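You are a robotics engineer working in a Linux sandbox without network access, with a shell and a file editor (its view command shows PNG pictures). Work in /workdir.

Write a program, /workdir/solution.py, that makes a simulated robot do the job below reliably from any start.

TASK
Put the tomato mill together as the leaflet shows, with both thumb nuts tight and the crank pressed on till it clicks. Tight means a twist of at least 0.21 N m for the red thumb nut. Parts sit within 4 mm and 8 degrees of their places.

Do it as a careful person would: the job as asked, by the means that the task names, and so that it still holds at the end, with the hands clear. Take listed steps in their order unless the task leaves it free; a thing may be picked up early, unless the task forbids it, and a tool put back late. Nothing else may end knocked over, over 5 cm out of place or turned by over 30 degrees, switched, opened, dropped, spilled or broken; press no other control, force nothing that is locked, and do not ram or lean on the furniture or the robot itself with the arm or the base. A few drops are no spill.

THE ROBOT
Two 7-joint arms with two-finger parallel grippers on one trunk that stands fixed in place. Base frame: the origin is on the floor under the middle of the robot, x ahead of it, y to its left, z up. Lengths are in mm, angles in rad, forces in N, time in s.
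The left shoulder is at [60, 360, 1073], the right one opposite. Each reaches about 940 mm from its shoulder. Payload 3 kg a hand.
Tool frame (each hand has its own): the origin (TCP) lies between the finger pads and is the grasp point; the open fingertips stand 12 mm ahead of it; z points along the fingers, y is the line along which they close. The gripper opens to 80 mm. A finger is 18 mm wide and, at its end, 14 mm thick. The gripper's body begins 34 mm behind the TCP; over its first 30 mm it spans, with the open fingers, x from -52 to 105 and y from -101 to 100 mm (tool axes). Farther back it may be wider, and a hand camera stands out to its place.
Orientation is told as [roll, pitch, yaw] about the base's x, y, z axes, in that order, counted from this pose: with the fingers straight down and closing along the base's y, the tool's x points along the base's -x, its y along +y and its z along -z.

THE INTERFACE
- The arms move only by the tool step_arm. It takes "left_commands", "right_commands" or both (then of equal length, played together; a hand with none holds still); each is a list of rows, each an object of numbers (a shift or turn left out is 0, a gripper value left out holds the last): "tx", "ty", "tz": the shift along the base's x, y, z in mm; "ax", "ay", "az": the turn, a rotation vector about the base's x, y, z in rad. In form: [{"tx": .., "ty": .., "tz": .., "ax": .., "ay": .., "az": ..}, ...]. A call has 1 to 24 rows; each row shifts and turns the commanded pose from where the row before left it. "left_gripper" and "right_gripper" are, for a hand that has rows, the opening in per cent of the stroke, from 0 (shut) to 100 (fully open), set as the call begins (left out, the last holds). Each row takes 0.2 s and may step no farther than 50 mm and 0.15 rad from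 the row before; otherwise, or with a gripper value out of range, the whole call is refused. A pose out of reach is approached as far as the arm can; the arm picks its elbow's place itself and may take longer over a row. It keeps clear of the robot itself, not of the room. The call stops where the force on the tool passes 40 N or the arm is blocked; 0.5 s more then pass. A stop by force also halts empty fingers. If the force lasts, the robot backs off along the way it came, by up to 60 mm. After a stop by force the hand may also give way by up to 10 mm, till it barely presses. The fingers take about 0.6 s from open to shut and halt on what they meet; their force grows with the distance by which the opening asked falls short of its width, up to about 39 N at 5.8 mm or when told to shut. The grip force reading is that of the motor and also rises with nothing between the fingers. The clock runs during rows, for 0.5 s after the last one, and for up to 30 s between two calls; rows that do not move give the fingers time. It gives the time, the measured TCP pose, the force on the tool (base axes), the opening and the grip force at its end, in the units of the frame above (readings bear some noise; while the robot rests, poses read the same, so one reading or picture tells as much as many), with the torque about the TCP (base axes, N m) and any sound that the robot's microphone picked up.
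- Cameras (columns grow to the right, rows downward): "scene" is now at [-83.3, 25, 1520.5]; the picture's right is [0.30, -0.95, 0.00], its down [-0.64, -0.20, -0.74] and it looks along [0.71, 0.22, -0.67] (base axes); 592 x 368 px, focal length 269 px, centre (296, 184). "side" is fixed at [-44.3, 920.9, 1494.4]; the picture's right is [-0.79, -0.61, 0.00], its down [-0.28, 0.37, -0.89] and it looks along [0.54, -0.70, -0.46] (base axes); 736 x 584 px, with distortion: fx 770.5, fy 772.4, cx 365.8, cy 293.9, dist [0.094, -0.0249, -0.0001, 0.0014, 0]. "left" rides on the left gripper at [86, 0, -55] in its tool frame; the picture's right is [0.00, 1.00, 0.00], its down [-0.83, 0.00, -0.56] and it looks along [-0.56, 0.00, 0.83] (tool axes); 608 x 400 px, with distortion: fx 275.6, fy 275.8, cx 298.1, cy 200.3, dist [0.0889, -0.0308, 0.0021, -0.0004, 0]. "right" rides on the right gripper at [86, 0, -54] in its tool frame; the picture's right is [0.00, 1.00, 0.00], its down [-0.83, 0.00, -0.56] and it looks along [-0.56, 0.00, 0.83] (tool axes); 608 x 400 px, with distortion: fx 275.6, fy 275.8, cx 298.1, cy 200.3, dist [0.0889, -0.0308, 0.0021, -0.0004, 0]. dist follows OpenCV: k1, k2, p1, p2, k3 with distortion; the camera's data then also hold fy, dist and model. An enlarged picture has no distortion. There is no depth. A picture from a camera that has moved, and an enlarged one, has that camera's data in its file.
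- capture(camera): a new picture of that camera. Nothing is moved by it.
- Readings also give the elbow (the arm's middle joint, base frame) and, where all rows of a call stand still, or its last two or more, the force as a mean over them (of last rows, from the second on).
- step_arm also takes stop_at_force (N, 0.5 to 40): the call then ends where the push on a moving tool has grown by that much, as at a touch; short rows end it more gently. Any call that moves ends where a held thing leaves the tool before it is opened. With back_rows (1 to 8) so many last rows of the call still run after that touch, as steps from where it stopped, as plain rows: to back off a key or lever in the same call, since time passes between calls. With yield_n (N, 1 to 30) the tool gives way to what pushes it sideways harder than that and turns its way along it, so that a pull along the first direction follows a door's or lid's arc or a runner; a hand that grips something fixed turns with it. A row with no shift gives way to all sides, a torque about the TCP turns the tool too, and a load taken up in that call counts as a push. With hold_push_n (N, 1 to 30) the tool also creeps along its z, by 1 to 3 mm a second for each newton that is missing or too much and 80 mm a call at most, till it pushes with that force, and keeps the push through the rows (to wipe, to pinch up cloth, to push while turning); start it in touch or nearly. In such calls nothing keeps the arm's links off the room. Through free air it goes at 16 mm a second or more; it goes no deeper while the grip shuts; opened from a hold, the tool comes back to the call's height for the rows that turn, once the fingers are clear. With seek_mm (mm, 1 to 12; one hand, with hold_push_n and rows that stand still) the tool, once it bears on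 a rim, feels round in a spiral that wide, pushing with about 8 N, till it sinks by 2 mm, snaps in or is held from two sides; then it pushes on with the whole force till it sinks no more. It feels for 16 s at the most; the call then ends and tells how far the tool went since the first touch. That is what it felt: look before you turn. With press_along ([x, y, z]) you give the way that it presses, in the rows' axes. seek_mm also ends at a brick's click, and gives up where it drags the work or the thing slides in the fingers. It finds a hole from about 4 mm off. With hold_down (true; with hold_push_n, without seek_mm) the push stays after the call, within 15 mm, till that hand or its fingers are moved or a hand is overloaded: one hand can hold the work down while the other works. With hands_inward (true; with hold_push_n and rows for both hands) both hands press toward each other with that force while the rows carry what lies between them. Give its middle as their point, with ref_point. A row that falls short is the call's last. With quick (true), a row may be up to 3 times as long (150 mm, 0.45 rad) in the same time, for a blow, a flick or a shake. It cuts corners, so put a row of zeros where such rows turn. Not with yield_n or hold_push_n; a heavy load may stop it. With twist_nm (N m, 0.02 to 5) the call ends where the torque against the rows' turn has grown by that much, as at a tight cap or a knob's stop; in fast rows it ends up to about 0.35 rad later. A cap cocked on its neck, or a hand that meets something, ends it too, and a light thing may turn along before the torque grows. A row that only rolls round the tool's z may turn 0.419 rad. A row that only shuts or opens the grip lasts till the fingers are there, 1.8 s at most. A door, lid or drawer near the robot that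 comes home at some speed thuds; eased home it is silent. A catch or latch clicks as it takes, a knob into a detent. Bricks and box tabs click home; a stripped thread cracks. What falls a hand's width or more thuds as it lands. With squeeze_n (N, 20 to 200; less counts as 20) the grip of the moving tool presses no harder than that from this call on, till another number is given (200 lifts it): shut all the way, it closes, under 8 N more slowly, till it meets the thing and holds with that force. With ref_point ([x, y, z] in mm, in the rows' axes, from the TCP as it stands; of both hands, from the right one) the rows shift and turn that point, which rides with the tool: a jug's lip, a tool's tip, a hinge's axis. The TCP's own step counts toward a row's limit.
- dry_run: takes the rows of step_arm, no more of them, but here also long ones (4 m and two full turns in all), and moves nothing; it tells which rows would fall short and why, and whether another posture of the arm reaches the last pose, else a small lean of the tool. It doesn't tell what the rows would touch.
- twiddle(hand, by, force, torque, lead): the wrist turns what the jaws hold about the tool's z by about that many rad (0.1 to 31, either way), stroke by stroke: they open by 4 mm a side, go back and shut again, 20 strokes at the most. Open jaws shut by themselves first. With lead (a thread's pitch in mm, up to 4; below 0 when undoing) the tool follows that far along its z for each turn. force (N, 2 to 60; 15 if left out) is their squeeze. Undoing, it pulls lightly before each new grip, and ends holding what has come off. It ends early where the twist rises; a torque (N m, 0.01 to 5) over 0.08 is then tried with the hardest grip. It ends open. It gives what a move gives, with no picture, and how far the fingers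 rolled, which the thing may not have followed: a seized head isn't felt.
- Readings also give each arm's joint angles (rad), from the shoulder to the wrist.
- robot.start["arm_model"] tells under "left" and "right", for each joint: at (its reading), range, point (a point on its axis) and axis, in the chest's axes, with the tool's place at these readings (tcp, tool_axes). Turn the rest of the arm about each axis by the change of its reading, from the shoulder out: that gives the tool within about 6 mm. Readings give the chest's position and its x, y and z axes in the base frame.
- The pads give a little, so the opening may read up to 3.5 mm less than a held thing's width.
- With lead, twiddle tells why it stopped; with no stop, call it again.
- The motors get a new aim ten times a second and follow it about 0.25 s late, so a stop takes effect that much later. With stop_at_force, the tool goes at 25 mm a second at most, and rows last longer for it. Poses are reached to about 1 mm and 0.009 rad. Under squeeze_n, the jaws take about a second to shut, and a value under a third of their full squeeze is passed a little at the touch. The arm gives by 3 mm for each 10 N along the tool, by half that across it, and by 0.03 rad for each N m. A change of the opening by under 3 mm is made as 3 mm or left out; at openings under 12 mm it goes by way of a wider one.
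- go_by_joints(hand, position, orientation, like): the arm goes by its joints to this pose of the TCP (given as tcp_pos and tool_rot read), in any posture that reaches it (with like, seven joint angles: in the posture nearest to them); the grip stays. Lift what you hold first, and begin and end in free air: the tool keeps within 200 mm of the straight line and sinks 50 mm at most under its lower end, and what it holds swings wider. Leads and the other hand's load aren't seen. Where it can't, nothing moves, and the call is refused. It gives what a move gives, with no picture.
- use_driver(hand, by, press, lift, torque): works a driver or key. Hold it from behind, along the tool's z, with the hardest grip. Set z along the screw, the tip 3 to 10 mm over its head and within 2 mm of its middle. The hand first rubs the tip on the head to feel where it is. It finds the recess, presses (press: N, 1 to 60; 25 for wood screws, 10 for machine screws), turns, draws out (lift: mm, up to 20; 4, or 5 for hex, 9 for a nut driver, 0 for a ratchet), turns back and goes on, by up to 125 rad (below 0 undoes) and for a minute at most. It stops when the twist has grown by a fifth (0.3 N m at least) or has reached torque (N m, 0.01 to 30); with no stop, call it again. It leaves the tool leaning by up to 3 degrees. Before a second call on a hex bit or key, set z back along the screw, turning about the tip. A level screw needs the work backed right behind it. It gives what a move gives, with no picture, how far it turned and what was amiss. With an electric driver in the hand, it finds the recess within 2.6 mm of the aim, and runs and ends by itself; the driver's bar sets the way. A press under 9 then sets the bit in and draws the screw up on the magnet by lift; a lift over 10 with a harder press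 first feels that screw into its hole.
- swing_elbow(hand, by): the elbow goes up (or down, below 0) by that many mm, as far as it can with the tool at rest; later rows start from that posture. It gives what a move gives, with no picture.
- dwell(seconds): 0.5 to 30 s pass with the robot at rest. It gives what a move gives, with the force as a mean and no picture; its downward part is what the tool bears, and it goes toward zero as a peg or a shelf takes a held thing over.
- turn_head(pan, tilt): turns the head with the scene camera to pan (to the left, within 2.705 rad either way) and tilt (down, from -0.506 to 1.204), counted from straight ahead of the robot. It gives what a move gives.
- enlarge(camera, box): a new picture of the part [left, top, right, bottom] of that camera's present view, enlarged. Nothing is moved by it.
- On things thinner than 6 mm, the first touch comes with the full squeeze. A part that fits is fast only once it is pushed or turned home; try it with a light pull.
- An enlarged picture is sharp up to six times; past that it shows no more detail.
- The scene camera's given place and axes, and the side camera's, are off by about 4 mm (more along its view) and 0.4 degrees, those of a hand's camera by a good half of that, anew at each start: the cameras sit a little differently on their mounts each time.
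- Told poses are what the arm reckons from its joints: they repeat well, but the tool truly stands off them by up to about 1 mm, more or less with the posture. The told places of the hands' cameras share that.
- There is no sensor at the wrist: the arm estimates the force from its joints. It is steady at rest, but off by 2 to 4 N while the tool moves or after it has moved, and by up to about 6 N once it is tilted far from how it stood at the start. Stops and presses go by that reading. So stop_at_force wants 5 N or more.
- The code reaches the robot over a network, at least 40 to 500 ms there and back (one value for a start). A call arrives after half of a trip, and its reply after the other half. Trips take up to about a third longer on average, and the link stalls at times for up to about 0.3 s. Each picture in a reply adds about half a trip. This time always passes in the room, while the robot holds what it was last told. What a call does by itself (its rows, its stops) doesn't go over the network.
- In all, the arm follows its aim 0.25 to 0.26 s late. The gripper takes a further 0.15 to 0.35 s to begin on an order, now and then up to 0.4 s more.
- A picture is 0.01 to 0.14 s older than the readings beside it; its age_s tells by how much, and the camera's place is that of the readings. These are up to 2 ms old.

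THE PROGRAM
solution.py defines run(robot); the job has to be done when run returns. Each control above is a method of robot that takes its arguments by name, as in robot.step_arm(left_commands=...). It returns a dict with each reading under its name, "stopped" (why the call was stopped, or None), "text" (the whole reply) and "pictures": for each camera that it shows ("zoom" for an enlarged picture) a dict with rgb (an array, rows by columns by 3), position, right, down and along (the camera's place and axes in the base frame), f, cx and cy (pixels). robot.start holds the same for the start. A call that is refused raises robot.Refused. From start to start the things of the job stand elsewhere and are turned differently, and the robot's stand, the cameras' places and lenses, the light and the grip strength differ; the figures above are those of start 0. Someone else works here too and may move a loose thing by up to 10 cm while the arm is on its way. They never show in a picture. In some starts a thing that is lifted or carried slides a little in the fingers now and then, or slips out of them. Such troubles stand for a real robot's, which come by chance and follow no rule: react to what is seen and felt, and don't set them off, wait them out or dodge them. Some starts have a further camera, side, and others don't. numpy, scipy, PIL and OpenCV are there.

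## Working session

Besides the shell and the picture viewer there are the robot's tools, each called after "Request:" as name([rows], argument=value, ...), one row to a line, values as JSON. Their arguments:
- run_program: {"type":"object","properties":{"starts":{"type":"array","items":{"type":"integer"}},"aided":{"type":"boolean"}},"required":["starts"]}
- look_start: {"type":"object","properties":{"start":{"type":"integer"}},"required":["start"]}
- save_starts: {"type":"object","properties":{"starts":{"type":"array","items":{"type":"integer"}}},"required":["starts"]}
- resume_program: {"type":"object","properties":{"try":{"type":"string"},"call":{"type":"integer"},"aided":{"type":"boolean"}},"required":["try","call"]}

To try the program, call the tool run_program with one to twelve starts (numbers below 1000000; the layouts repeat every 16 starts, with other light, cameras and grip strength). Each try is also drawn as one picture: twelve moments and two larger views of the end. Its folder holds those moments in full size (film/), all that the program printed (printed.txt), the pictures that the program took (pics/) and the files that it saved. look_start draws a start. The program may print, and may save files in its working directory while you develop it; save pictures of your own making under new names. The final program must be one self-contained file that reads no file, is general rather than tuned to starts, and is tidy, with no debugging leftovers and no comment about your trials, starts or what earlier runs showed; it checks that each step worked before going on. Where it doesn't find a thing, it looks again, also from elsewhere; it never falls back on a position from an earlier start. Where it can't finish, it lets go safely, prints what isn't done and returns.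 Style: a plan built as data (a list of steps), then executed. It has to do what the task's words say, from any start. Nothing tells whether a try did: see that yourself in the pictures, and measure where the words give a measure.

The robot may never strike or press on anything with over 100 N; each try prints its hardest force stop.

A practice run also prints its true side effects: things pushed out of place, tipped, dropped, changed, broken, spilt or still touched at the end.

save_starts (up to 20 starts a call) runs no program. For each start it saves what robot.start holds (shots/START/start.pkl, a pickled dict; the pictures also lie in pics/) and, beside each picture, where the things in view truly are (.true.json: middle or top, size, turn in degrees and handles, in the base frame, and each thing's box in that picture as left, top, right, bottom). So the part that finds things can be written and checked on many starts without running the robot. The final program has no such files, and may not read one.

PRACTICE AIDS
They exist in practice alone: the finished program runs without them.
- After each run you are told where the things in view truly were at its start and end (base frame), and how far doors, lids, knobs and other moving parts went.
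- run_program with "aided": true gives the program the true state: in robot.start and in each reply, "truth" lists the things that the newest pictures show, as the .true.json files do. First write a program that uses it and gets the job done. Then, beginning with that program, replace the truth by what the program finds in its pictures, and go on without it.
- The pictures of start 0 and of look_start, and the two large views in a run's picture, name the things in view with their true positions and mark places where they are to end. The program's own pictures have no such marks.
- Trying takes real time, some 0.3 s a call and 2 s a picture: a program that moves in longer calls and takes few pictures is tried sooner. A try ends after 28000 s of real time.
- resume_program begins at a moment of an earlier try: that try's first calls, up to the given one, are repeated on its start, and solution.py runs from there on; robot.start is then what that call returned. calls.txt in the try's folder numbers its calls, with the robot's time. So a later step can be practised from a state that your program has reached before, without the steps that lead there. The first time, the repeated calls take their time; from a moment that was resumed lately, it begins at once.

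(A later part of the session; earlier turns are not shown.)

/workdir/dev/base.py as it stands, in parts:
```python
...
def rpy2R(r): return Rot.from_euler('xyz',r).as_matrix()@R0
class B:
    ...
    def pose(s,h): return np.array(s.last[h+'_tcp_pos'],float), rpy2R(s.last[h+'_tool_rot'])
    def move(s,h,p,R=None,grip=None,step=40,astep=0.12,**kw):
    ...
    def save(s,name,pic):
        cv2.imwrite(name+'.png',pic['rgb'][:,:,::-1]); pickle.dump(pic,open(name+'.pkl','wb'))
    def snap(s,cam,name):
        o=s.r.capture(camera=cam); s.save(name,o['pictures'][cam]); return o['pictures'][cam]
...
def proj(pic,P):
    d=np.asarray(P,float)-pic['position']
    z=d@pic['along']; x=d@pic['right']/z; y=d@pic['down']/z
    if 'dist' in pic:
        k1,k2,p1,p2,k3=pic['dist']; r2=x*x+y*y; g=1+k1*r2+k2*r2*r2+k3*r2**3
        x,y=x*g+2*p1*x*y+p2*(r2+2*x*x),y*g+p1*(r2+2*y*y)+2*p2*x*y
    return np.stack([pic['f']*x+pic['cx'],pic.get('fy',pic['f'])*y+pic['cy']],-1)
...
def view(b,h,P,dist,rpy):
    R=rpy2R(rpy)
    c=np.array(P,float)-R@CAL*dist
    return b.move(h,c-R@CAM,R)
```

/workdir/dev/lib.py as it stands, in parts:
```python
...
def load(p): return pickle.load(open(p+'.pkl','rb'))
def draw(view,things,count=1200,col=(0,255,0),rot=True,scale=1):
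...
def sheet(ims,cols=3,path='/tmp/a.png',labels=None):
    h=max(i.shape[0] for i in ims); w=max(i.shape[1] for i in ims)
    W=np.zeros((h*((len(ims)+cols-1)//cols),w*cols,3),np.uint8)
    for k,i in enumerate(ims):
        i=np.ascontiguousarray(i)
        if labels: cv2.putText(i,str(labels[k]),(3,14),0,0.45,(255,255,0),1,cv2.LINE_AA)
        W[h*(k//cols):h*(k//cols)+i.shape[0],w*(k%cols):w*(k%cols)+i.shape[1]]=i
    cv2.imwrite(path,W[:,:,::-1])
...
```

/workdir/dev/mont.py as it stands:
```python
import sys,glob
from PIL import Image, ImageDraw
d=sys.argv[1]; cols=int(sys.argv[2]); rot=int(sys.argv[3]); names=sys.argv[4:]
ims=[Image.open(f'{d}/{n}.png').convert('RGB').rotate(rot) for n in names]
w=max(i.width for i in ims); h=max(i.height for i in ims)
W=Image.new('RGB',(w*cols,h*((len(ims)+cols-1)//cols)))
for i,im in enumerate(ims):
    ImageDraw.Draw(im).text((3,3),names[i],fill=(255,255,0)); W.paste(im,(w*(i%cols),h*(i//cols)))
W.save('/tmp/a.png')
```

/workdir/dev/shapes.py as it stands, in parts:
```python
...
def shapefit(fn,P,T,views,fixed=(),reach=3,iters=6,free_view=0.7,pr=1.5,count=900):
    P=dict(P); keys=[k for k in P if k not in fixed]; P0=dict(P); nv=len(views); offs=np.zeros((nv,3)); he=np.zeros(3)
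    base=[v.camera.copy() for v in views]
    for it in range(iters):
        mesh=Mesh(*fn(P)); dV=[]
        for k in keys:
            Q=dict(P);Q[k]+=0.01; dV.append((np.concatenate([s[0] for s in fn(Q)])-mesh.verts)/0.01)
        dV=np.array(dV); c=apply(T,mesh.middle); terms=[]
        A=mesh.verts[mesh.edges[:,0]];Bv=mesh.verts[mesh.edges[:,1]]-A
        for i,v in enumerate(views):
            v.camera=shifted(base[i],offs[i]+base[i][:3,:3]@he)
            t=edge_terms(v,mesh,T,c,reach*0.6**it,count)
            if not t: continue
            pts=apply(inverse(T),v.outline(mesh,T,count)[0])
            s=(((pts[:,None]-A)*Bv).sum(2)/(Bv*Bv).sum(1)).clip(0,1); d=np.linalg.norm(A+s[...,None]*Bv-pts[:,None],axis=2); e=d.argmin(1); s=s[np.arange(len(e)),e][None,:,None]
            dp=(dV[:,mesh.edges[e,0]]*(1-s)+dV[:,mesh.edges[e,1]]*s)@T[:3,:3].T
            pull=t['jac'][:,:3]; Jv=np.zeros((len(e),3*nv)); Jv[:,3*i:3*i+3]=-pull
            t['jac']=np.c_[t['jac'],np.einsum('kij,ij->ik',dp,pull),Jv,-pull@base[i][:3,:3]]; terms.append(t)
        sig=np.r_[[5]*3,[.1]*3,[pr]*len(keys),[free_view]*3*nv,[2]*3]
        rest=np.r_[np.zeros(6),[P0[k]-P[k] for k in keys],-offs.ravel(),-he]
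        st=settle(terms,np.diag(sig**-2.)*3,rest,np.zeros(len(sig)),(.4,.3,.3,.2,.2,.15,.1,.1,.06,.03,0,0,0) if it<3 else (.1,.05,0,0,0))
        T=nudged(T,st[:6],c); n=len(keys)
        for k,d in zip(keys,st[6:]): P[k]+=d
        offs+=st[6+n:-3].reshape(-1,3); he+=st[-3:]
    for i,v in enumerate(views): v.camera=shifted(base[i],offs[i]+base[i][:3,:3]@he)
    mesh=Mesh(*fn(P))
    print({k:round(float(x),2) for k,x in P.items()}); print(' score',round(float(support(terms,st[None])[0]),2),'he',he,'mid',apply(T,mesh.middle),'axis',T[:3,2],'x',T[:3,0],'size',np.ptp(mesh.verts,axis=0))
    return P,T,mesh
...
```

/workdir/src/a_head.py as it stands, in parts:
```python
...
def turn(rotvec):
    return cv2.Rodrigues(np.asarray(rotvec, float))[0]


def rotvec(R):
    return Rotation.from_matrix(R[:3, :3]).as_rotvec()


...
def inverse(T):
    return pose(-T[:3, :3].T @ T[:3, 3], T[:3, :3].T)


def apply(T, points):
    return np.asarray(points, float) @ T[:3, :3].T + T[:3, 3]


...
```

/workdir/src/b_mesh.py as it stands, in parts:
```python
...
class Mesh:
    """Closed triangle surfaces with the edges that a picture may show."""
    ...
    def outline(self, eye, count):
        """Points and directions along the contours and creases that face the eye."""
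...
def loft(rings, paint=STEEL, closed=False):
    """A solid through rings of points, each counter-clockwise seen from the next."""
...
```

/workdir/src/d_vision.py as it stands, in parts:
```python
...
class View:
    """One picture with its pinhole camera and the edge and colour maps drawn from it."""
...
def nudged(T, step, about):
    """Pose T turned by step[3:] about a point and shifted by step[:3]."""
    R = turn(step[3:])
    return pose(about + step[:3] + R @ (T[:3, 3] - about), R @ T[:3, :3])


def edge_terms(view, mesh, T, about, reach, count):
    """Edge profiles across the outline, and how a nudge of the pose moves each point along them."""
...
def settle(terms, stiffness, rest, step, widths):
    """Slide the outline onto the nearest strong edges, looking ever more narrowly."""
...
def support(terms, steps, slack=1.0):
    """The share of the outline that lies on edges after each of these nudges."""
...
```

View /tmp/a.png

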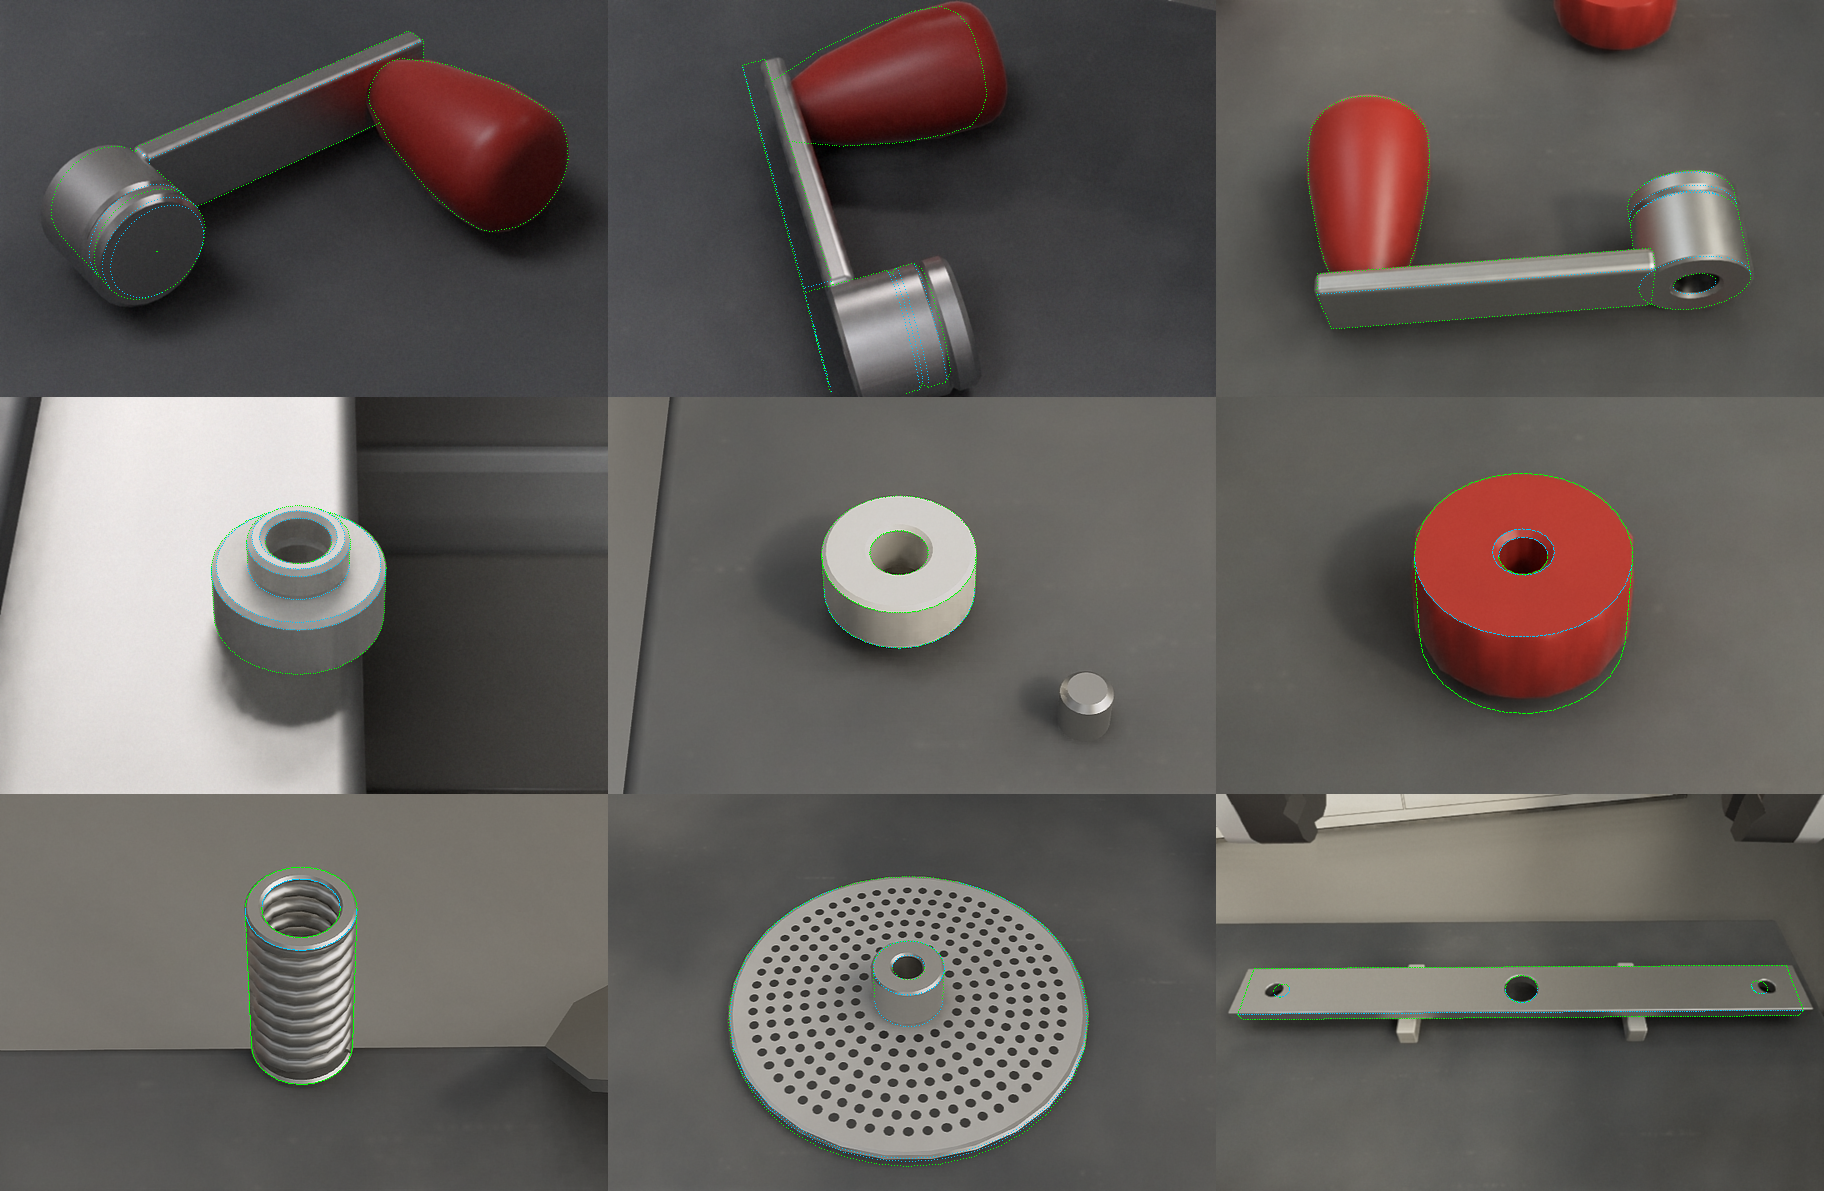

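```bash
cd /workdir; cat >> dev/base.py <<'E'
def zz(b,cam,P,mm,name,pic):
    u=proj(pic,P); half=max(51,mm*pic['f']/((np.array(P)-pic['position'])@pic['along']))
    H,W=400,608
    x0=int(np.clip(u[0]-half,0,W-2*half)); hh=half*H/W; y0=int(np.clip(u[1]-hh,0,H-2*hh))
    o=b.r.enlarge(camera=cam,box=[x0,y0,int(x0+2*half),int(y0+2*hh)]); z=o['pictures']['zoom']
    z['tcp']=b.pose(cam); z['gap']=o[cam+'_finger_gap']; b.save(name,z)
E
cat dev/base.py > solution.py; cat >> solution.py <<'E'
def run(robot):
    b=B(robot)
    for h in('left','right'):
        p,R=b.pose(h); pic=robot.start['pictures'][h]
        for k,s in enumerate((-1,1)): zz(b,h,p+R@[3,s*48,-2],28,f'f_{h}{k}',pic)
        b.last=robot.step_arm(**{h+'_commands':[{}]*4,h+'_gripper':30}); pic=robot.capture(camera=h)['pictures'][h]
        zz(b,h,p+R@[3,0,-2],36,f'f_{h}2',pic)
        b.last=robot.step_arm(**{h+'_commands':[{}]*4,h+'_gripper':100})
    t=[t for t in robot.start['truth'] if 'nut' in t['name'] and t['tilt']>10]
    if t:
        P=t[0]['centre']
        b.move('left',[450,420,1100],rpy2R([0,0,0]))
        for k,(rpy,d) in enumerate([([0,0.5,0],280),([0,0.3,1.57],280),([0,-0.3,1.57],260),([0,-0.3,0.8],260)]):
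            view(b,'right',P,d,rpy); zz(b,'right',P,20,f'nut{k}',b.snap('right',f'n{k}'))
        b.move('right',[500,-250,1080],rpy2R([0,-0.9,1.57]))
        for k,yaw in enumerate((0,-1.57)):
            b.move('left',[500,100,1020],rpy2R([0,0,yaw])); pic=b.snap('right','tmp'); zz(b,'right',[500,100,1120],260,f'hand{k}',pic)
E
```

```text
(no output)
```

Request:
run_program(starts=[4,0,13,7], aided=true)

```text
start 4: the program crashed; ended at 0 s after 1 calls; force stops 0; side effects: none; picture: runs/006_start4/film.png
truly, at the start (base frame, mm): tomato mill bowl middle [701.0, 30.0, 829.0], turned -90.0 degrees; sieve disc middle [545.0, 299.0, 763.0], turned -160.0 degrees; mill rotor middle [815.0, 247.0, 800.0], turned 5.0 degrees; short spring middle [789.0, 422.0, 771.0], turned -143.0 degrees; cross bar middle [795.0, -270.0, 764.0], turned -90.0 degrees; bearing bush middle [822.0, 362.0, 761.0], turned 48.0 degrees; red thumb nut middle [578.0, -188.0, 762.0], turned 80.0 degrees; red thumb nut middle [518.0, -152.0, 755.0], turned -90.0 degrees; mill crank middle [573.0, -290.0, 767.0], turned -114.0 degrees; grey prep board middle [695.0, 30.0, 754.0], turned -90.0 degrees
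truly, at the end (base frame, mm): tomato mill bowl middle [701.0, 30.0, 829.0], turned -90.0 degrees; sieve disc middle [545.0, 299.0, 763.0], turned -160.0 degrees; mill rotor middle [815.0, 247.0, 800.0], turned 5.0 degrees; short spring middle [789.0, 422.0, 771.0], turned -143.0 degrees; cross bar middle [795.0, -270.0, 764.0], turned -90.0 degrees; bearing bush middle [822.0, 362.0, 761.0], turned 48.0 degrees; red thumb nut middle [578.0, -188.0, 762.0], turned 80.0 degrees; red thumb nut middle [518.0, -152.0, 755.0], turned -90.0 degrees; mill crank middle [573.0, -290.0, 767.0], turned -114.0 degrees; grey prep board middle [695.0, 30.0, 754.0], turned -90.0 degrees
Traceback (most recent call last):
  File "solution.py", line 53, in run
    for k,s in enumerate((-1,1)): zz(b,h,p+R@[3,s*48,-2],28,f'f_{h}{k}',pic)
                                  ~~^^^^^^^^^^^^^^^^^^^^^^^^^^^^^^^^^^^^^^^^
  File "solution.py", line 48, in zz
    z['tcp']=b.pose(cam); z['gap']=o[cam+'_finger_gap']; b.save(name,z)
                                   ~^^^^^^^^^^^^^^^^^^^
KeyError: 'left_finger_gap'

start 0: the program crashed; ended at 0 s after 1 calls; force stops 0; side effects: none; picture: runs/006_start0/film.png
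truly, at the start (base frame, mm): tomato mill bowl middle [692.0, -1.0, 829.0], turned -90.0 degrees; sieve disc middle [607.0, 222.0, 763.0], turned 97.0 degrees; mill rotor middle [853.0, 274.0, 796.0], turned 167.0 degrees; short spring middle [843.0, 355.0, 771.0], turned -109.0 degrees; cross bar middle [788.0, -301.0, 764.0], turned -90.0 degrees; bearing bush middle [675.0, 396.0, 761.0], turned -55.0 degrees; red thumb nut middle [667.0, -287.0, 762.0], turned -138.0 degrees; red thumb nut middle [683.0, -175.0, 762.0], turned -3.0 degrees; mill crank middle [599.0, -264.0, 767.0], turned 93.0 degrees; grey prep board middle [686.0, -2.0, 754.0], turned -90.0 degrees
truly, at the end (base frame, mm): tomato mill bowl middle [692.0, -1.0, 829.0], turned -90.0 degrees; sieve disc middle [607.0, 222.0, 763.0], turned 97.0 degrees; mill rotor middle [853.0, 274.0, 796.0], turned 167.0 degrees; short spring middle [843.0, 355.0, 771.0], turned -109.0 degrees; cross bar middle [788.0, -301.0, 764.0], turned -90.0 degrees; bearing bush middle [675.0, 396.0, 761.0], turned -55.0 degrees; red thumb nut middle [667.0, -287.0, 762.0], turned -138.0 degrees; red thumb nut middle [683.0, -175.0, 762.0], turned -3.0 degrees; mill crank middle [599.0, -264.0, 767.0], turned 93.0 degrees; grey prep board middle [686.0, -2.0, 754.0], turned -90.0 degrees
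Traceback (most recent call last):
  File "solution.py", line 53, in run
    for k,s in enumerate((-1,1)): zz(b,h,p+R@[3,s*48,-2],28,f'f_{h}{k}',pic)
                                  ~~^^^^^^^^^^^^^^^^^^^^^^^^^^^^^^^^^^^^^^^^
  File "solution.py", line 48, in zz
    z['tcp']=b.pose(cam); z['gap']=o[cam+'_finger_gap']; b.save(name,z)
                                   ~^^^^^^^^^^^^^^^^^^^
KeyError: 'left_finger_gap'

start 13: the program crashed; ended at 0 s after 1 calls; force stops 0; side effects: none; picture: runs/006_start13/film.png
truly, at the start (base frame, mm): tomato mill bowl middle [551.0, -20.0, 829.0], turned -90.0 degrees; sieve disc middle [399.0, 282.0, 763.0], turned 63.0 degrees; mill rotor middle [710.0, 337.0, 797.0], turned -162.0 degrees; short spring middle [584.0, 390.0, 771.0], turned -141.0 degrees; cross bar middle [645.0, -320.0, 764.0], turned -90.0 degrees; bearing bush middle [344.0, 165.0, 747.0], turned -177.0 degrees; red thumb nut middle [573.0, -210.0, 762.0], turned 135.0 degrees; red thumb nut middle [387.0, -199.0, 762.0], turned -171.0 degrees; mill crank middle [466.0, -370.0, 767.0], turned -54.0 degrees; grey prep board middle [545.0, -20.0, 754.0], turned -90.0 degrees
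truly, at the end (base frame, mm): tomato mill bowl middle [551.0, -20.0, 829.0], turned -90.0 degrees; sieve disc middle [399.0, 282.0, 763.0], turned 63.0 degrees; mill rotor middle [710.0, 337.0, 797.0], turned -162.0 degrees; short spring middle [584.0, 390.0, 771.0], turned -141.0 degrees; cross bar middle [645.0, -320.0, 764.0], turned -90.0 degrees; bearing bush middle [344.0, 165.0, 747.0], turned -177.0 degrees; red thumb nut middle [573.0, -210.0, 762.0], turned 135.0 degrees; red thumb nut middle [387.0, -199.0, 762.0], turned -171.0 degrees; mill crank middle [466.0, -370.0, 767.0], turned -54.0 degrees; grey prep board middle [545.0, -20.0, 754.0], turned -90.0 degrees
Traceback (most recent call last):
  File "solution.py", line 53, in run
    for k,s in enumerate((-1,1)): zz(b,h,p+R@[3,s*48,-2],28,f'f_{h}{k}',pic)
                                  ~~^^^^^^^^^^^^^^^^^^^^^^^^^^^^^^^^^^^^^^^^
  File "solution.py", line 48, in zz
    z['tcp']=b.pose(cam); z['gap']=o[cam+'_finger_gap']; b.save(name,z)
                                   ~^^^^^^^^^^^^^^^^^^^
KeyError: 'left_finger_gap'

start 7: the program crashed; ended at 0 s after 1 calls; force stops 0; side effects: none; picture: runs/006_start7/film.png
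truly, at the start (base frame, mm): tomato mill bowl middle [494.0, 11.0, 829.0], turned -91.0 degrees; sieve disc middle [372.0, 248.0, 763.0], turned 25.0 degrees; mill rotor middle [676.0, 237.0, 793.0], turned 110.0 degrees; short spring middle [394.0, 357.0, 771.0], turned 10.0 degrees; cross bar middle [584.0, -290.0, 764.0], turned -91.0 degrees; bearing bush middle [615.0, 339.0, 761.0], turned 162.0 degrees; red thumb nut middle [498.0, -153.0, 762.0], turned -119.0 degrees; red thumb nut middle [523.0, -239.0, 762.0], turned -177.0 degrees; mill crank middle [438.0, -321.0, 767.0], turned -151.0 degrees; grey prep board middle [488.0, 11.0, 754.0], turned -91.0 degrees
truly, at the end (base frame, mm): tomato mill bowl middle [494.0, 11.0, 829.0], turned -91.0 degrees; sieve disc middle [372.0, 248.0, 763.0], turned 25.0 degrees; mill rotor middle [676.0, 237.0, 793.0], turned 110.0 degrees; short spring middle [394.0, 357.0, 771.0], turned 10.0 degrees; cross bar middle [584.0, -290.0, 764.0], turned -91.0 degrees; bearing bush middle [615.0, 339.0, 761.0], turned 162.0 degrees; red thumb nut middle [498.0, -153.0, 762.0], turned -119.0 degrees; red thumb nut middle [523.0, -239.0, 762.0], turned -177.0 degrees; mill crank middle [438.0, -321.0, 767.0], turned -151.0 degrees; grey prep board middle [488.0, 11.0, 754.0], turned -91.0 degrees
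Traceback (most recent call last):
  File "solution.py", line 53, in run
    for k,s in enumerate((-1,1)): zz(b,h,p+R@[3,s*48,-2],28,f'f_{h}{k}',pic)
                                  ~~^^^^^^^^^^^^^^^^^^^^^^^^^^^^^^^^^^^^^^^^
  File "solution.py", line 48, in zz
    z['tcp']=b.pose(cam); z['gap']=o[cam+'_finger_gap']; b.save(name,z)
                                   ~^^^^^^^^^^^^^^^^^^^
KeyError: 'left_finger_gap'
```

```bash
cd /workdir; sed -i "s/z\['gap'\]=o\[cam/z['gap']=b.last[cam/" solution.py dev/base.py
```

```text
(no output)
```

Request:
run_program(starts=[4,13], aided=true)

```text
start 4: the program ran to its end; ended at 37 s after 32 calls; force stops 0; side effects: none; picture: runs/007_start4/film.png
truly, at the start (base frame, mm): tomato mill bowl middle [701.0, 30.0, 829.0], turned -90.0 degrees; sieve disc middle [545.0, 299.0, 763.0], turned -160.0 degrees; mill rotor middle [815.0, 247.0, 800.0], turned 5.0 degrees; short spring middle [789.0, 422.0, 771.0], turned -143.0 degrees; cross bar middle [795.0, -270.0, 764.0], turned -90.0 degrees; bearing bush middle [822.0, 362.0, 761.0], turned 48.0 degrees; red thumb nut middle [578.0, -188.0, 762.0], turned 80.0 degrees; red thumb nut middle [518.0, -152.0, 755.0], turned -90.0 degrees; mill crank middle [573.0, -290.0, 767.0], turned -114.0 degrees; grey prep board middle [695.0, 30.0, 754.0], turned -90.0 degrees
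truly, at the end (base frame, mm): tomato mill bowl middle [701.0, 30.0, 829.0], turned -90.0 degrees; sieve disc middle [545.0, 299.0, 763.0], turned -160.0 degrees; mill rotor middle [815.0, 247.0, 800.0], turned 5.0 degrees; short spring middle [789.0, 422.0, 771.0], turned -143.0 degrees; cross bar middle [795.0, -270.0, 764.0], turned -90.0 degrees; bearing bush middle [822.0, 362.0, 761.0], turned 48.0 degrees; red thumb nut middle [578.0, -188.0, 762.0], turned 80.0 degrees; red thumb nut middle [518.0, -152.0, 755.0], turned -90.0 degrees; mill crank middle [573.0, -290.0, 767.0], turned -114.0 degrees; grey prep board middle [695.0, 30.0, 754.0], turned -90.0 degrees

start 13: the program ran to its end; ended at 13 s after 12 calls; force stops 0; side effects: none; picture: runs/007_start13/film.png
truly, at the start (base frame, mm): tomato mill bowl middle [551.0, -20.0, 829.0], turned -90.0 degrees; sieve disc middle [399.0, 282.0, 763.0], turned 63.0 degrees; mill rotor middle [710.0, 337.0, 797.0], turned -162.0 degrees; short spring middle [584.0, 390.0, 771.0], turned -141.0 degrees; cross bar middle [645.0, -320.0, 764.0], turned -90.0 degrees; bearing bush middle [344.0, 165.0, 747.0], turned -177.0 degrees; red thumb nut middle [573.0, -210.0, 762.0], turned 135.0 degrees; red thumb nut middle [387.0, -199.0, 762.0], turned -171.0 degrees; mill crank middle [466.0, -370.0, 767.0], turned -54.0 degrees; grey prep board middle [545.0, -20.0, 754.0], turned -90.0 degrees
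truly, at the end (base frame, mm): tomato mill bowl middle [551.0, -20.0, 829.0], turned -90.0 degrees; sieve disc middle [399.0, 282.0, 763.0], turned 63.0 degrees; mill rotor middle [710.0, 337.0, 797.0], turned -162.0 degrees; short spring middle [584.0, 390.0, 771.0], turned -141.0 degrees; cross bar middle [645.0, -320.0, 764.0], turned -90.0 degrees; bearing bush middle [344.0, 165.0, 747.0], turned -177.0 degrees; red thumb nut middle [573.0, -210.0, 762.0], turned 135.0 degrees; red thumb nut middle [387.0, -199.0, 762.0], turned -171.0 degrees; mill crank middle [466.0, -370.0, 767.0], turned -54.0 degrees; grey prep board middle [545.0, -20.0, 754.0], turned -90.0 degrees
```

```bash
cd /workdir; python3 dev/mont.py runs/007_start4 3 180 nut1 nut2 nut3 f_left0 f_left2 f_right1 hand0 hand1
```

```text
(no output)
```

View /tmp/a.png

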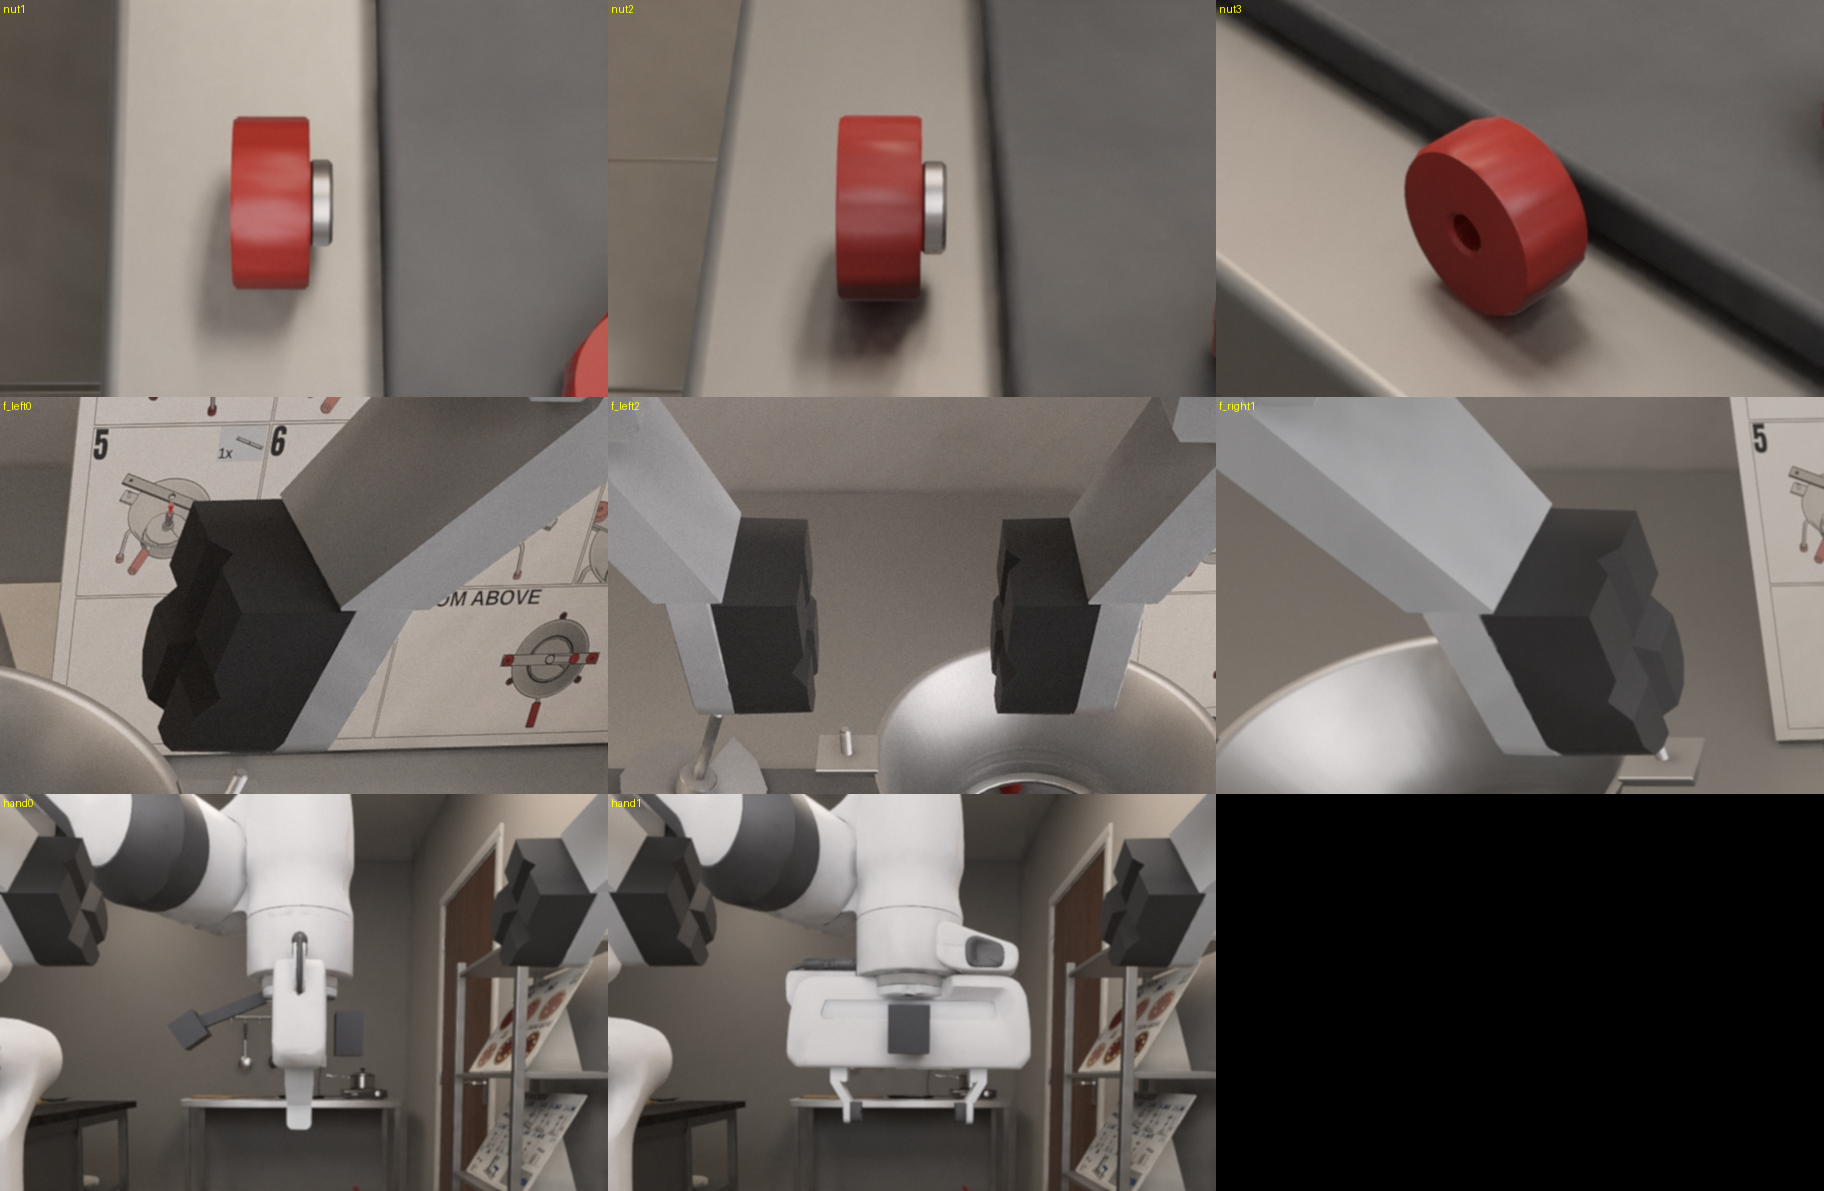

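```bash
cd /workdir; cat > dev/t4.py <<'E'
from shapes import *
def m_fing(p,gap):
    s=[]
    for k in (0,1):
        T=pose(R=turn(Z*math.pi*k))@pose((0,gap/2,0))
        rect=lambda a,y0,y1,z:[(-a,y0,z),(a,y0,z),(a,y1,z),(-a,y1,z)]
        s.append(loft(apply(T,[rect(p['a'],p['i'],p['b'],p['z0']),rect(p['a1'],p['i'],p['b1'],p['z1'])])))
        s.append(loft(apply(T,[rect(p['a'],p['b'],p['c'],p['z0']),rect(p['a1'],p['b1'],p['c1'],p['z1'])])))
        s.append(loft(apply(T,[rect(p['a4'],p['e0'],p['e1'],-22),rect(p['a3'],p['d0'],p['d1'],p['z2'])])))
    return s
P=dict(a=8.8,a1=8.6,i=0.5,b=8.6,b1=8.6,c=13.3,c1=13,z0=-6.2,z1=12,z2=-6.2,a4=10,a3=9,e0=16,e1=24,d0=7.6,d1=14.5)
if __name__=='__main__':
  sets=[]
  for d in ('007_start4','007_start13'):
    for h in('left','right'):
        vs=[]
        for k in range(3):
            pic=load(f'/workdir/runs/{d}/f_{h}{k}'); v=View(pic); v.camera=inverse(pose(*pic['tcp']))@v.camera; v.gap=pic['gap']; vs.append(v)
        sets.append(vs)
        print(d,h,[v.gap for v in vs],vs[0].camera[:3,3],vs[2].camera[:3,3],vs[0].camera[:3,2]*100)
  keys=[k for k in P if k!='z1']; n=len(keys); Ts=[np.eye(4) for _ in sets]; P0=dict(P)
  for it in range(8):
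    terms=[]
    for si,vs in enumerate(sets):
        T=Ts[si]
        for v in vs:
            fn=lambda P:m_fing(P,v.gap); mesh=Mesh(*fn(P)); dV=[]
            for k in keys:
                Q=dict(P);Q[k]+=0.01; dV.append((np.concatenate([s[0] for s in fn(Q)])-mesh.verts)/0.01)
            dV=np.array(dV); A=mesh.verts[mesh.edges[:,0]];Bv=mesh.verts[mesh.edges[:,1]]-A
            t=edge_terms(v,mesh,T,T[:3,3],6*0.62**it,1200)
            pts=apply(inverse(T),v.outline(mesh,T,1200)[0])
            s=(((pts[:,None]-A)*Bv).sum(2)/(Bv*Bv).sum(1)).clip(0,1); d=np.linalg.norm(A+s[...,None]*Bv-pts[:,None],axis=2); e=d.argmin(1); s=s[np.arange(len(e)),e][None,:,None]
            dp=(dV[:,mesh.edges[e,0]]*(1-s)+dV[:,mesh.edges[e,1]]*s)
            J=np.zeros((len(e),6*len(sets))); J[:,6*si:6*si+6]=t['jac']
            t['jac']=np.c_[J,np.einsum('kij,ij->ik',dp,t['jac'][:,:3])]; terms.append(t)
    sig=np.r_[([3]*3+[.003]*3)*len(sets),[0.02 if it<2 else 1]*n]
    rest=np.r_[np.concatenate([np.r_[-T[:3,3],-rotvec(T)] for T in Ts]),[P0[k]-P[k] for k in keys]]
    st=settle(terms,np.diag(sig**-2.),rest,np.zeros(len(sig)),(.4,.3,.3,.2,.2,.15,.1,.1,.06,.03,0,0,0))
    Ts=[nudged(T,st[6*i:6*i+6],T[:3,3]) for i,T in enumerate(Ts)]
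    for k,d in zip(keys,st[-n:]): P[k]+=d
  print({k:round(float(x),2) for k,x in P.items()},support(terms,st[None]))
  for T,vs in zip(Ts,sets): print(T[:3,3],np.degrees(rotvec(T)),'he',(inverse(vs[0].camera)@inverse(T)@vs[0].camera)[:3,3])
  sheet([draw(v,[(Mesh(*m_fing(P,v.gap)),Ts[i])]) for i in (0,3) for v in sets[i]])
E
cd dev; python3 t4.py
```

```text
007_start4 left [80.1, 80.1, 23.7] [ 85.4    0.63 -55.1 ] [ 85.5    0.73 -55.  ] [-56.27  -0.02  82.67]
007_start4 right [80.1, 80.1, 24.3] [ 86.11  -0.43 -53.23] [ 86.11  -0.43 -53.23] [-56.31   0.04  82.64]
007_start13 left [79.9, 79.9, 23.8] [ 86.2    0.26 -55.2 ] [ 86.2    0.56 -55.2 ] [-56.29  -0.09  82.66]
007_start13 right [79.9, 79.9, 23.8] [ 85.6   -0.23 -53.5 ] [ 85.6   -0.33 -53.5 ] [-56.27  -0.11  82.67]
{'a': 8.79, 'a1': 8.58, 'i': 0.0, 'b': 9.41, 'b1': 9.47, 'c': 14.27, 'c1': 14.2, 'z0': -5.39, 'z1': 12.0, 'z2': -5.85, 'a4': 10.26, 'a3': 9.0, 'e0': 17.28, 'e1': 24.98, 'd0': 7.97, 'd1': 15.47} [0.64]
[1.05 0.47 0.92] [ 0.09 -0.11  0.11] he [-0.71  1.56 -0.24]
[-1.42 -0.06  3.24] [-0.18  0.17  0.05] he [ 0.17  0.37 -3.35]
[ 1.06  0.72 -3.81] [0.28 0.02 0.42] he [-1.59 -1.29  3.76]
[ 0.69 -2.16 -3.03] [ 0.   -0.07  0.04] he [ 2.1  -1.03  2.84]
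```

View /tmp/a.png

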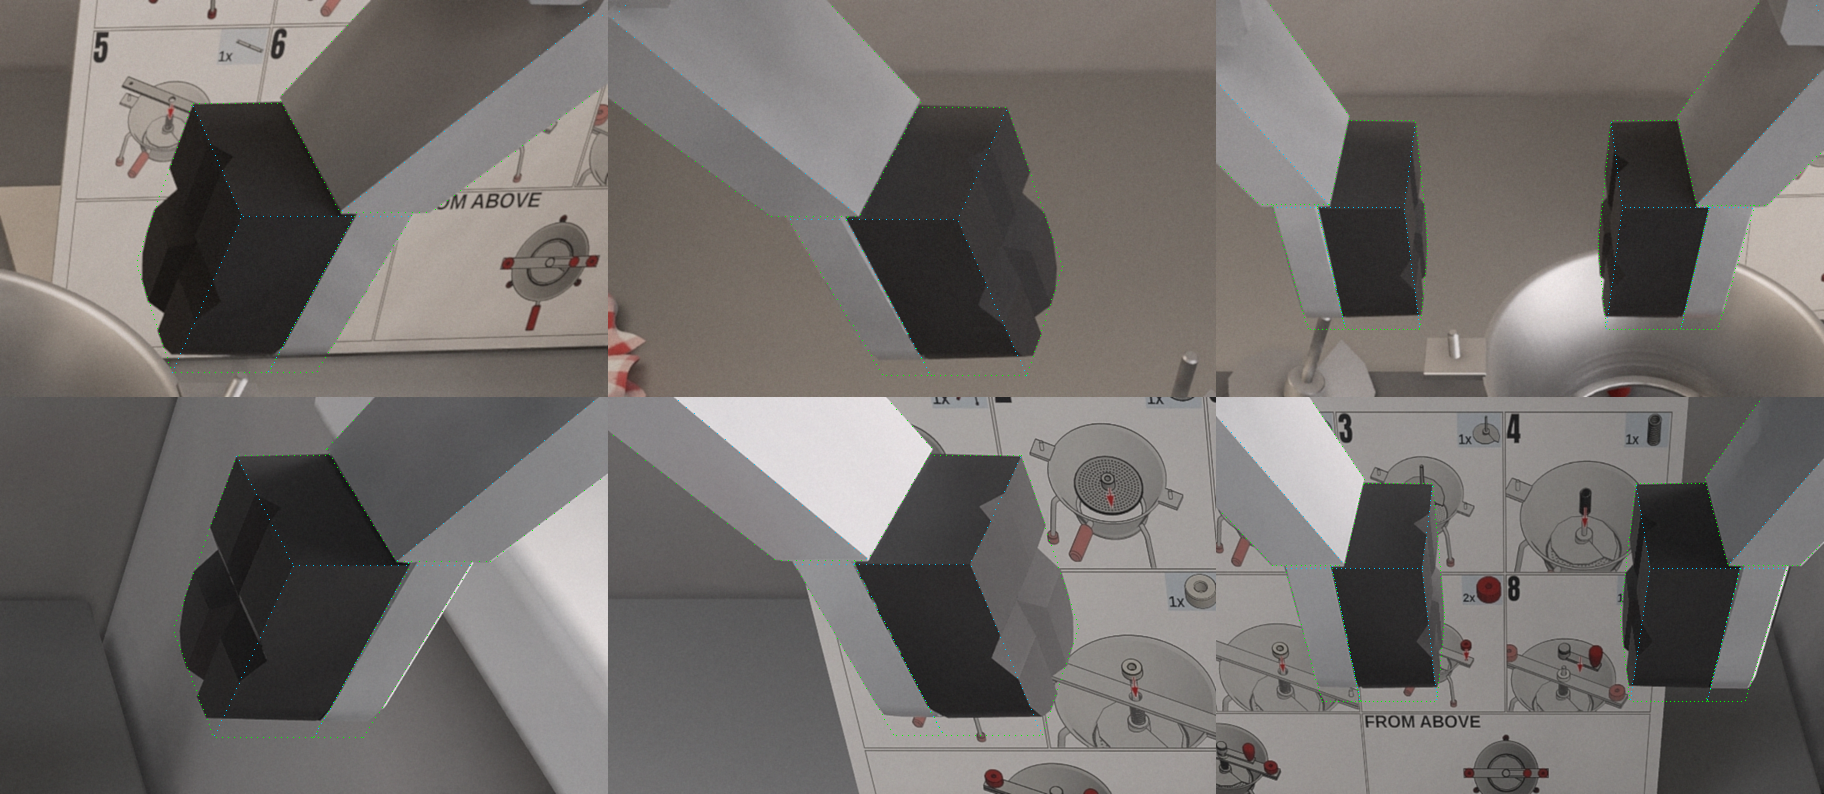

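```bash
cd /workdir; cat dev/base.py > solution.py; cat >> solution.py <<'E'
def run(robot):
    b=B(robot)
    T=np.array([600,100,1000.]); R=rpy2R([0,0,0.3])
    b.move('left',T,R)
    def go(rows,tag):
        o=b.last=robot.step_arm(left_commands=rows); p,Rm=b.pose('left'); print(tag,np.round(p-T,2),np.round(Rot.from_matrix(Rm@R.T).as_rotvec(),3),o['left_joint angles'],o['left_force'],round(o['time'],1))
    go([{}],'still'); go([{}]*10,'still10')
    for i in range(8): go([{'tz':15},{'tz':-15,'tx':0.15,'ty':0.15}],f'updown {0.15*(i+1):.2f}')
    go([{'tx':-1.2,'ty':-1.2}],'back')
    for i in range(6): go([{'tx':3,'ty':3,'tz':3,'ax':.03,'ay':.03,'az':.03},{'tx':-3+.15,'ty':-3+.15,'tz':-3,'ax':-.03,'ay':-.03,'az':-.03}],f'diag {0.15*(i+1):.2f}')
    go([{'tx':-.9,'ty':-.9}],'back')
    for i in range(4): go([{'tz':-0.5}]*10,f'slow down {-5*(i+1)}')
    go([{'tz':20}],'up')
    for i in range(6):
        rows=[]; prev=np.zeros(6)
        for k in range(10):
            a=0.0 if k==9 else (-0.7)**k; cur=np.array([2,2,2,.02,.02,.02])*a; rows.append(dict(zip(('tx','ty','tz','ax','ay','az'),map(float,cur-prev)))); prev=cur
        rows[0]['tx']+=.2;rows[0]['ty']+=.2
        go(rows,f'dither {0.2*(i+1):.2f}')
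E
```

```text
(no output)
```

Request:
run_program(starts=[13])

```text
start 13: the program ran to its end; ended at 54 s after 30 calls; force stops 0; side effects: none; picture: runs/008_start13/film.png
truly, at the start (base frame, mm): tomato mill bowl middle [551.0, -20.0, 829.0], turned -90.0 degrees; sieve disc middle [399.0, 282.0, 763.0], turned 63.0 degrees; mill rotor middle [710.0, 337.0, 797.0], turned -162.0 degrees; short spring middle [584.0, 390.0, 771.0], turned -141.0 degrees; cross bar middle [645.0, -320.0, 764.0], turned -90.0 degrees; bearing bush middle [344.0, 165.0, 747.0], turned -177.0 degrees; red thumb nut middle [573.0, -210.0, 762.0], turned 135.0 degrees; red thumb nut middle [387.0, -199.0, 762.0], turned -171.0 degrees; mill crank middle [466.0, -370.0, 767.0], turned -54.0 degrees; grey prep board middle [545.0, -20.0, 754.0], turned -90.0 degrees
truly, at the end (base frame, mm): tomato mill bowl middle [551.0, -20.0, 829.0], turned -90.0 degrees; sieve disc middle [399.0, 282.0, 763.0], turned 63.0 degrees; mill rotor middle [710.0, 337.0, 797.0], turned -162.0 degrees; short spring middle [584.0, 390.0, 771.0], turned -141.0 degrees; cross bar middle [645.0, -320.0, 764.0], turned -90.0 degrees; bearing bush middle [344.0, 165.0, 747.0], turned -177.0 degrees; red thumb nut middle [573.0, -210.0, 762.0], turned 135.0 degrees; red thumb nut middle [387.0, -199.0, 762.0], turned -171.0 degrees; mill crank middle [466.0, -370.0, 767.0], turned -54.0 degrees; grey prep board middle [545.0, -20.0, 754.0], turned -90.0 degrees
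  0.   ] [0.368, 0.225, 0.086, 1.965, -0.026, 0.951, 0.764] [-0.1, -0.7, 0.2] 13.7
updown 1.20 [0.6 1.  0. ] [ 0.003 -0.001 -0.002] [0.367, 0.225, 0.086, 1.965, -0.026, 0.951, 0.763] [-0.1, -0.1, 0.4] 14.9
back [-0.3 -0.6  0.1] [ 0.003 -0.001  0.   ] [0.368, 0.225, 0.087, 1.967, -0.026, 0.951, 0.768] [1.0, 0.1, 0.0] 15.9
diag 0.15 [-0.8  0.2  0.2] [ 0.001 -0.002 -0.   ] [0.368, 0.222, 0.087, 1.97, -0.026, 0.949, 0.768] [1.1, -0.2, 0.0] 17.1
diag 0.30 [-0.8  0.1 -0.1] [ 0.001 -0.002  0.002] [0.368, 0.222, 0.087, 1.97, -0.026, 0.949, 0.768] [-0.6, 0.3, 0.0] 18.3
diag 0.45 [-0.2  0.4  0.2] [ 0.001 -0.004  0.004] [0.367, 0.223, 0.086, 1.969, -0.026, 0.949, 0.77] [0.3, -0.2, -1.2] 19.5
diag 0.60 [-0.1  0.6  0.5] [0.004 0.003 0.002] [0.367, 0.227, 0.087, 1.962, -0.028, 0.96, 0.768] [-0.1, -0.1, 0.5] 20.7
diag 0.75 [-0.2  0.7  0.4] [0.004 0.003 0.004] [0.367, 0.225, 0.087, 1.962, -0.028, 0.96, 0.77] [0.4, 0.0, 0.3] 21.9
diag 0.90 [0.2 0.7 0.1] [0.001 0.    0.002] [0.367, 0.225, 0.087, 1.965, -0.026, 0.953, 0.768] [0.4, 0.2, -0.3] 23.1
back [-0.9 -0.3  0.6] [0.001 0.    0.002] [0.367, 0.223, 0.087, 1.967, -0.026, 0.953, 0.77] [-1.1, 0.7, 0.0] 24.3
slow down -5 [-0.8 -0.3 -4.9] [0.001 0.    0.002] [0.367, 0.23, 0.087, 1.972, -0.026, 0.941, 0.77] [-0.5, -0.2, 0.1] 27.1
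slow down -10 [-1.1 -0.8 -9.5] [0.001 0.    0.002] [0.368, 0.236, 0.087, 1.976, -0.028, 0.93, 0.771] [0.5, 0.3, 0.7] 29.9
slow down -15 [ -0.9  -0.7 -14.6] [0.001 0.    0.002] [0.368, 0.243, 0.087, 1.981, -0.028, 0.918, 0.771] [-1.1, -0.6, 0.4] 32.7
slow down -20 [ -0.8  -0.6 -20.2] [0.001 0.    0.002] [0.368, 0.251, 0.087, 1.986, -0.03, 0.908, 0.773] [0.1, 0.2, 0.2] 35.5
up [-0.9 -0.4 -0.5] [0.001 0.    0.002] [0.367, 0.223, 0.089, 1.969, -0.026, 0.951, 0.77] [0.6, 1.0, -1.1] 36.6
dither 0.20 [-1.1 -0.2  0.4] [-0.001 -0.003  0.001] [0.367, 0.222, 0.089, 1.97, -0.024, 0.948, 0.768] [-0.9, 0.0, 0.6] 39.4
dither 0.40 [-0.6  0.1  0.4] [ 0.003 -0.001  0.002] [0.367, 0.223, 0.089, 1.967, -0.026, 0.951, 0.77] [0.2, -0.1, 0.4] 42.2
dither 0.60 [-0.7  0.1  0.5] [-0.001 -0.003 -0.002] [0.365, 0.222, 0.089, 1.969, -0.024, 0.949, 0.764] [-0.6, -0.6, 0.0] 45.0
dither 0.80 [0.1 0.  0.8] [0.002 0.001 0.002] [0.365, 0.225, 0.089, 1.963, -0.026, 0.955, 0.768] [0.3, 0.9, -0.7] 47.8
dither 1.00 [0.2 0.6 0.5] [0.002 0.001 0.004] [0.363, 0.225, 0.089, 1.963, -0.026, 0.956, 0.768] [0.4, 0.1, 0.6] 50.6
dither 1.20 [0.6 1.1 0.7] [ 0.003 -0.002  0.002] [0.363, 0.223, 0.089, 1.965, -0.028, 0.951, 0.768] [0.2, 0.2, -0.3] 53.5
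```

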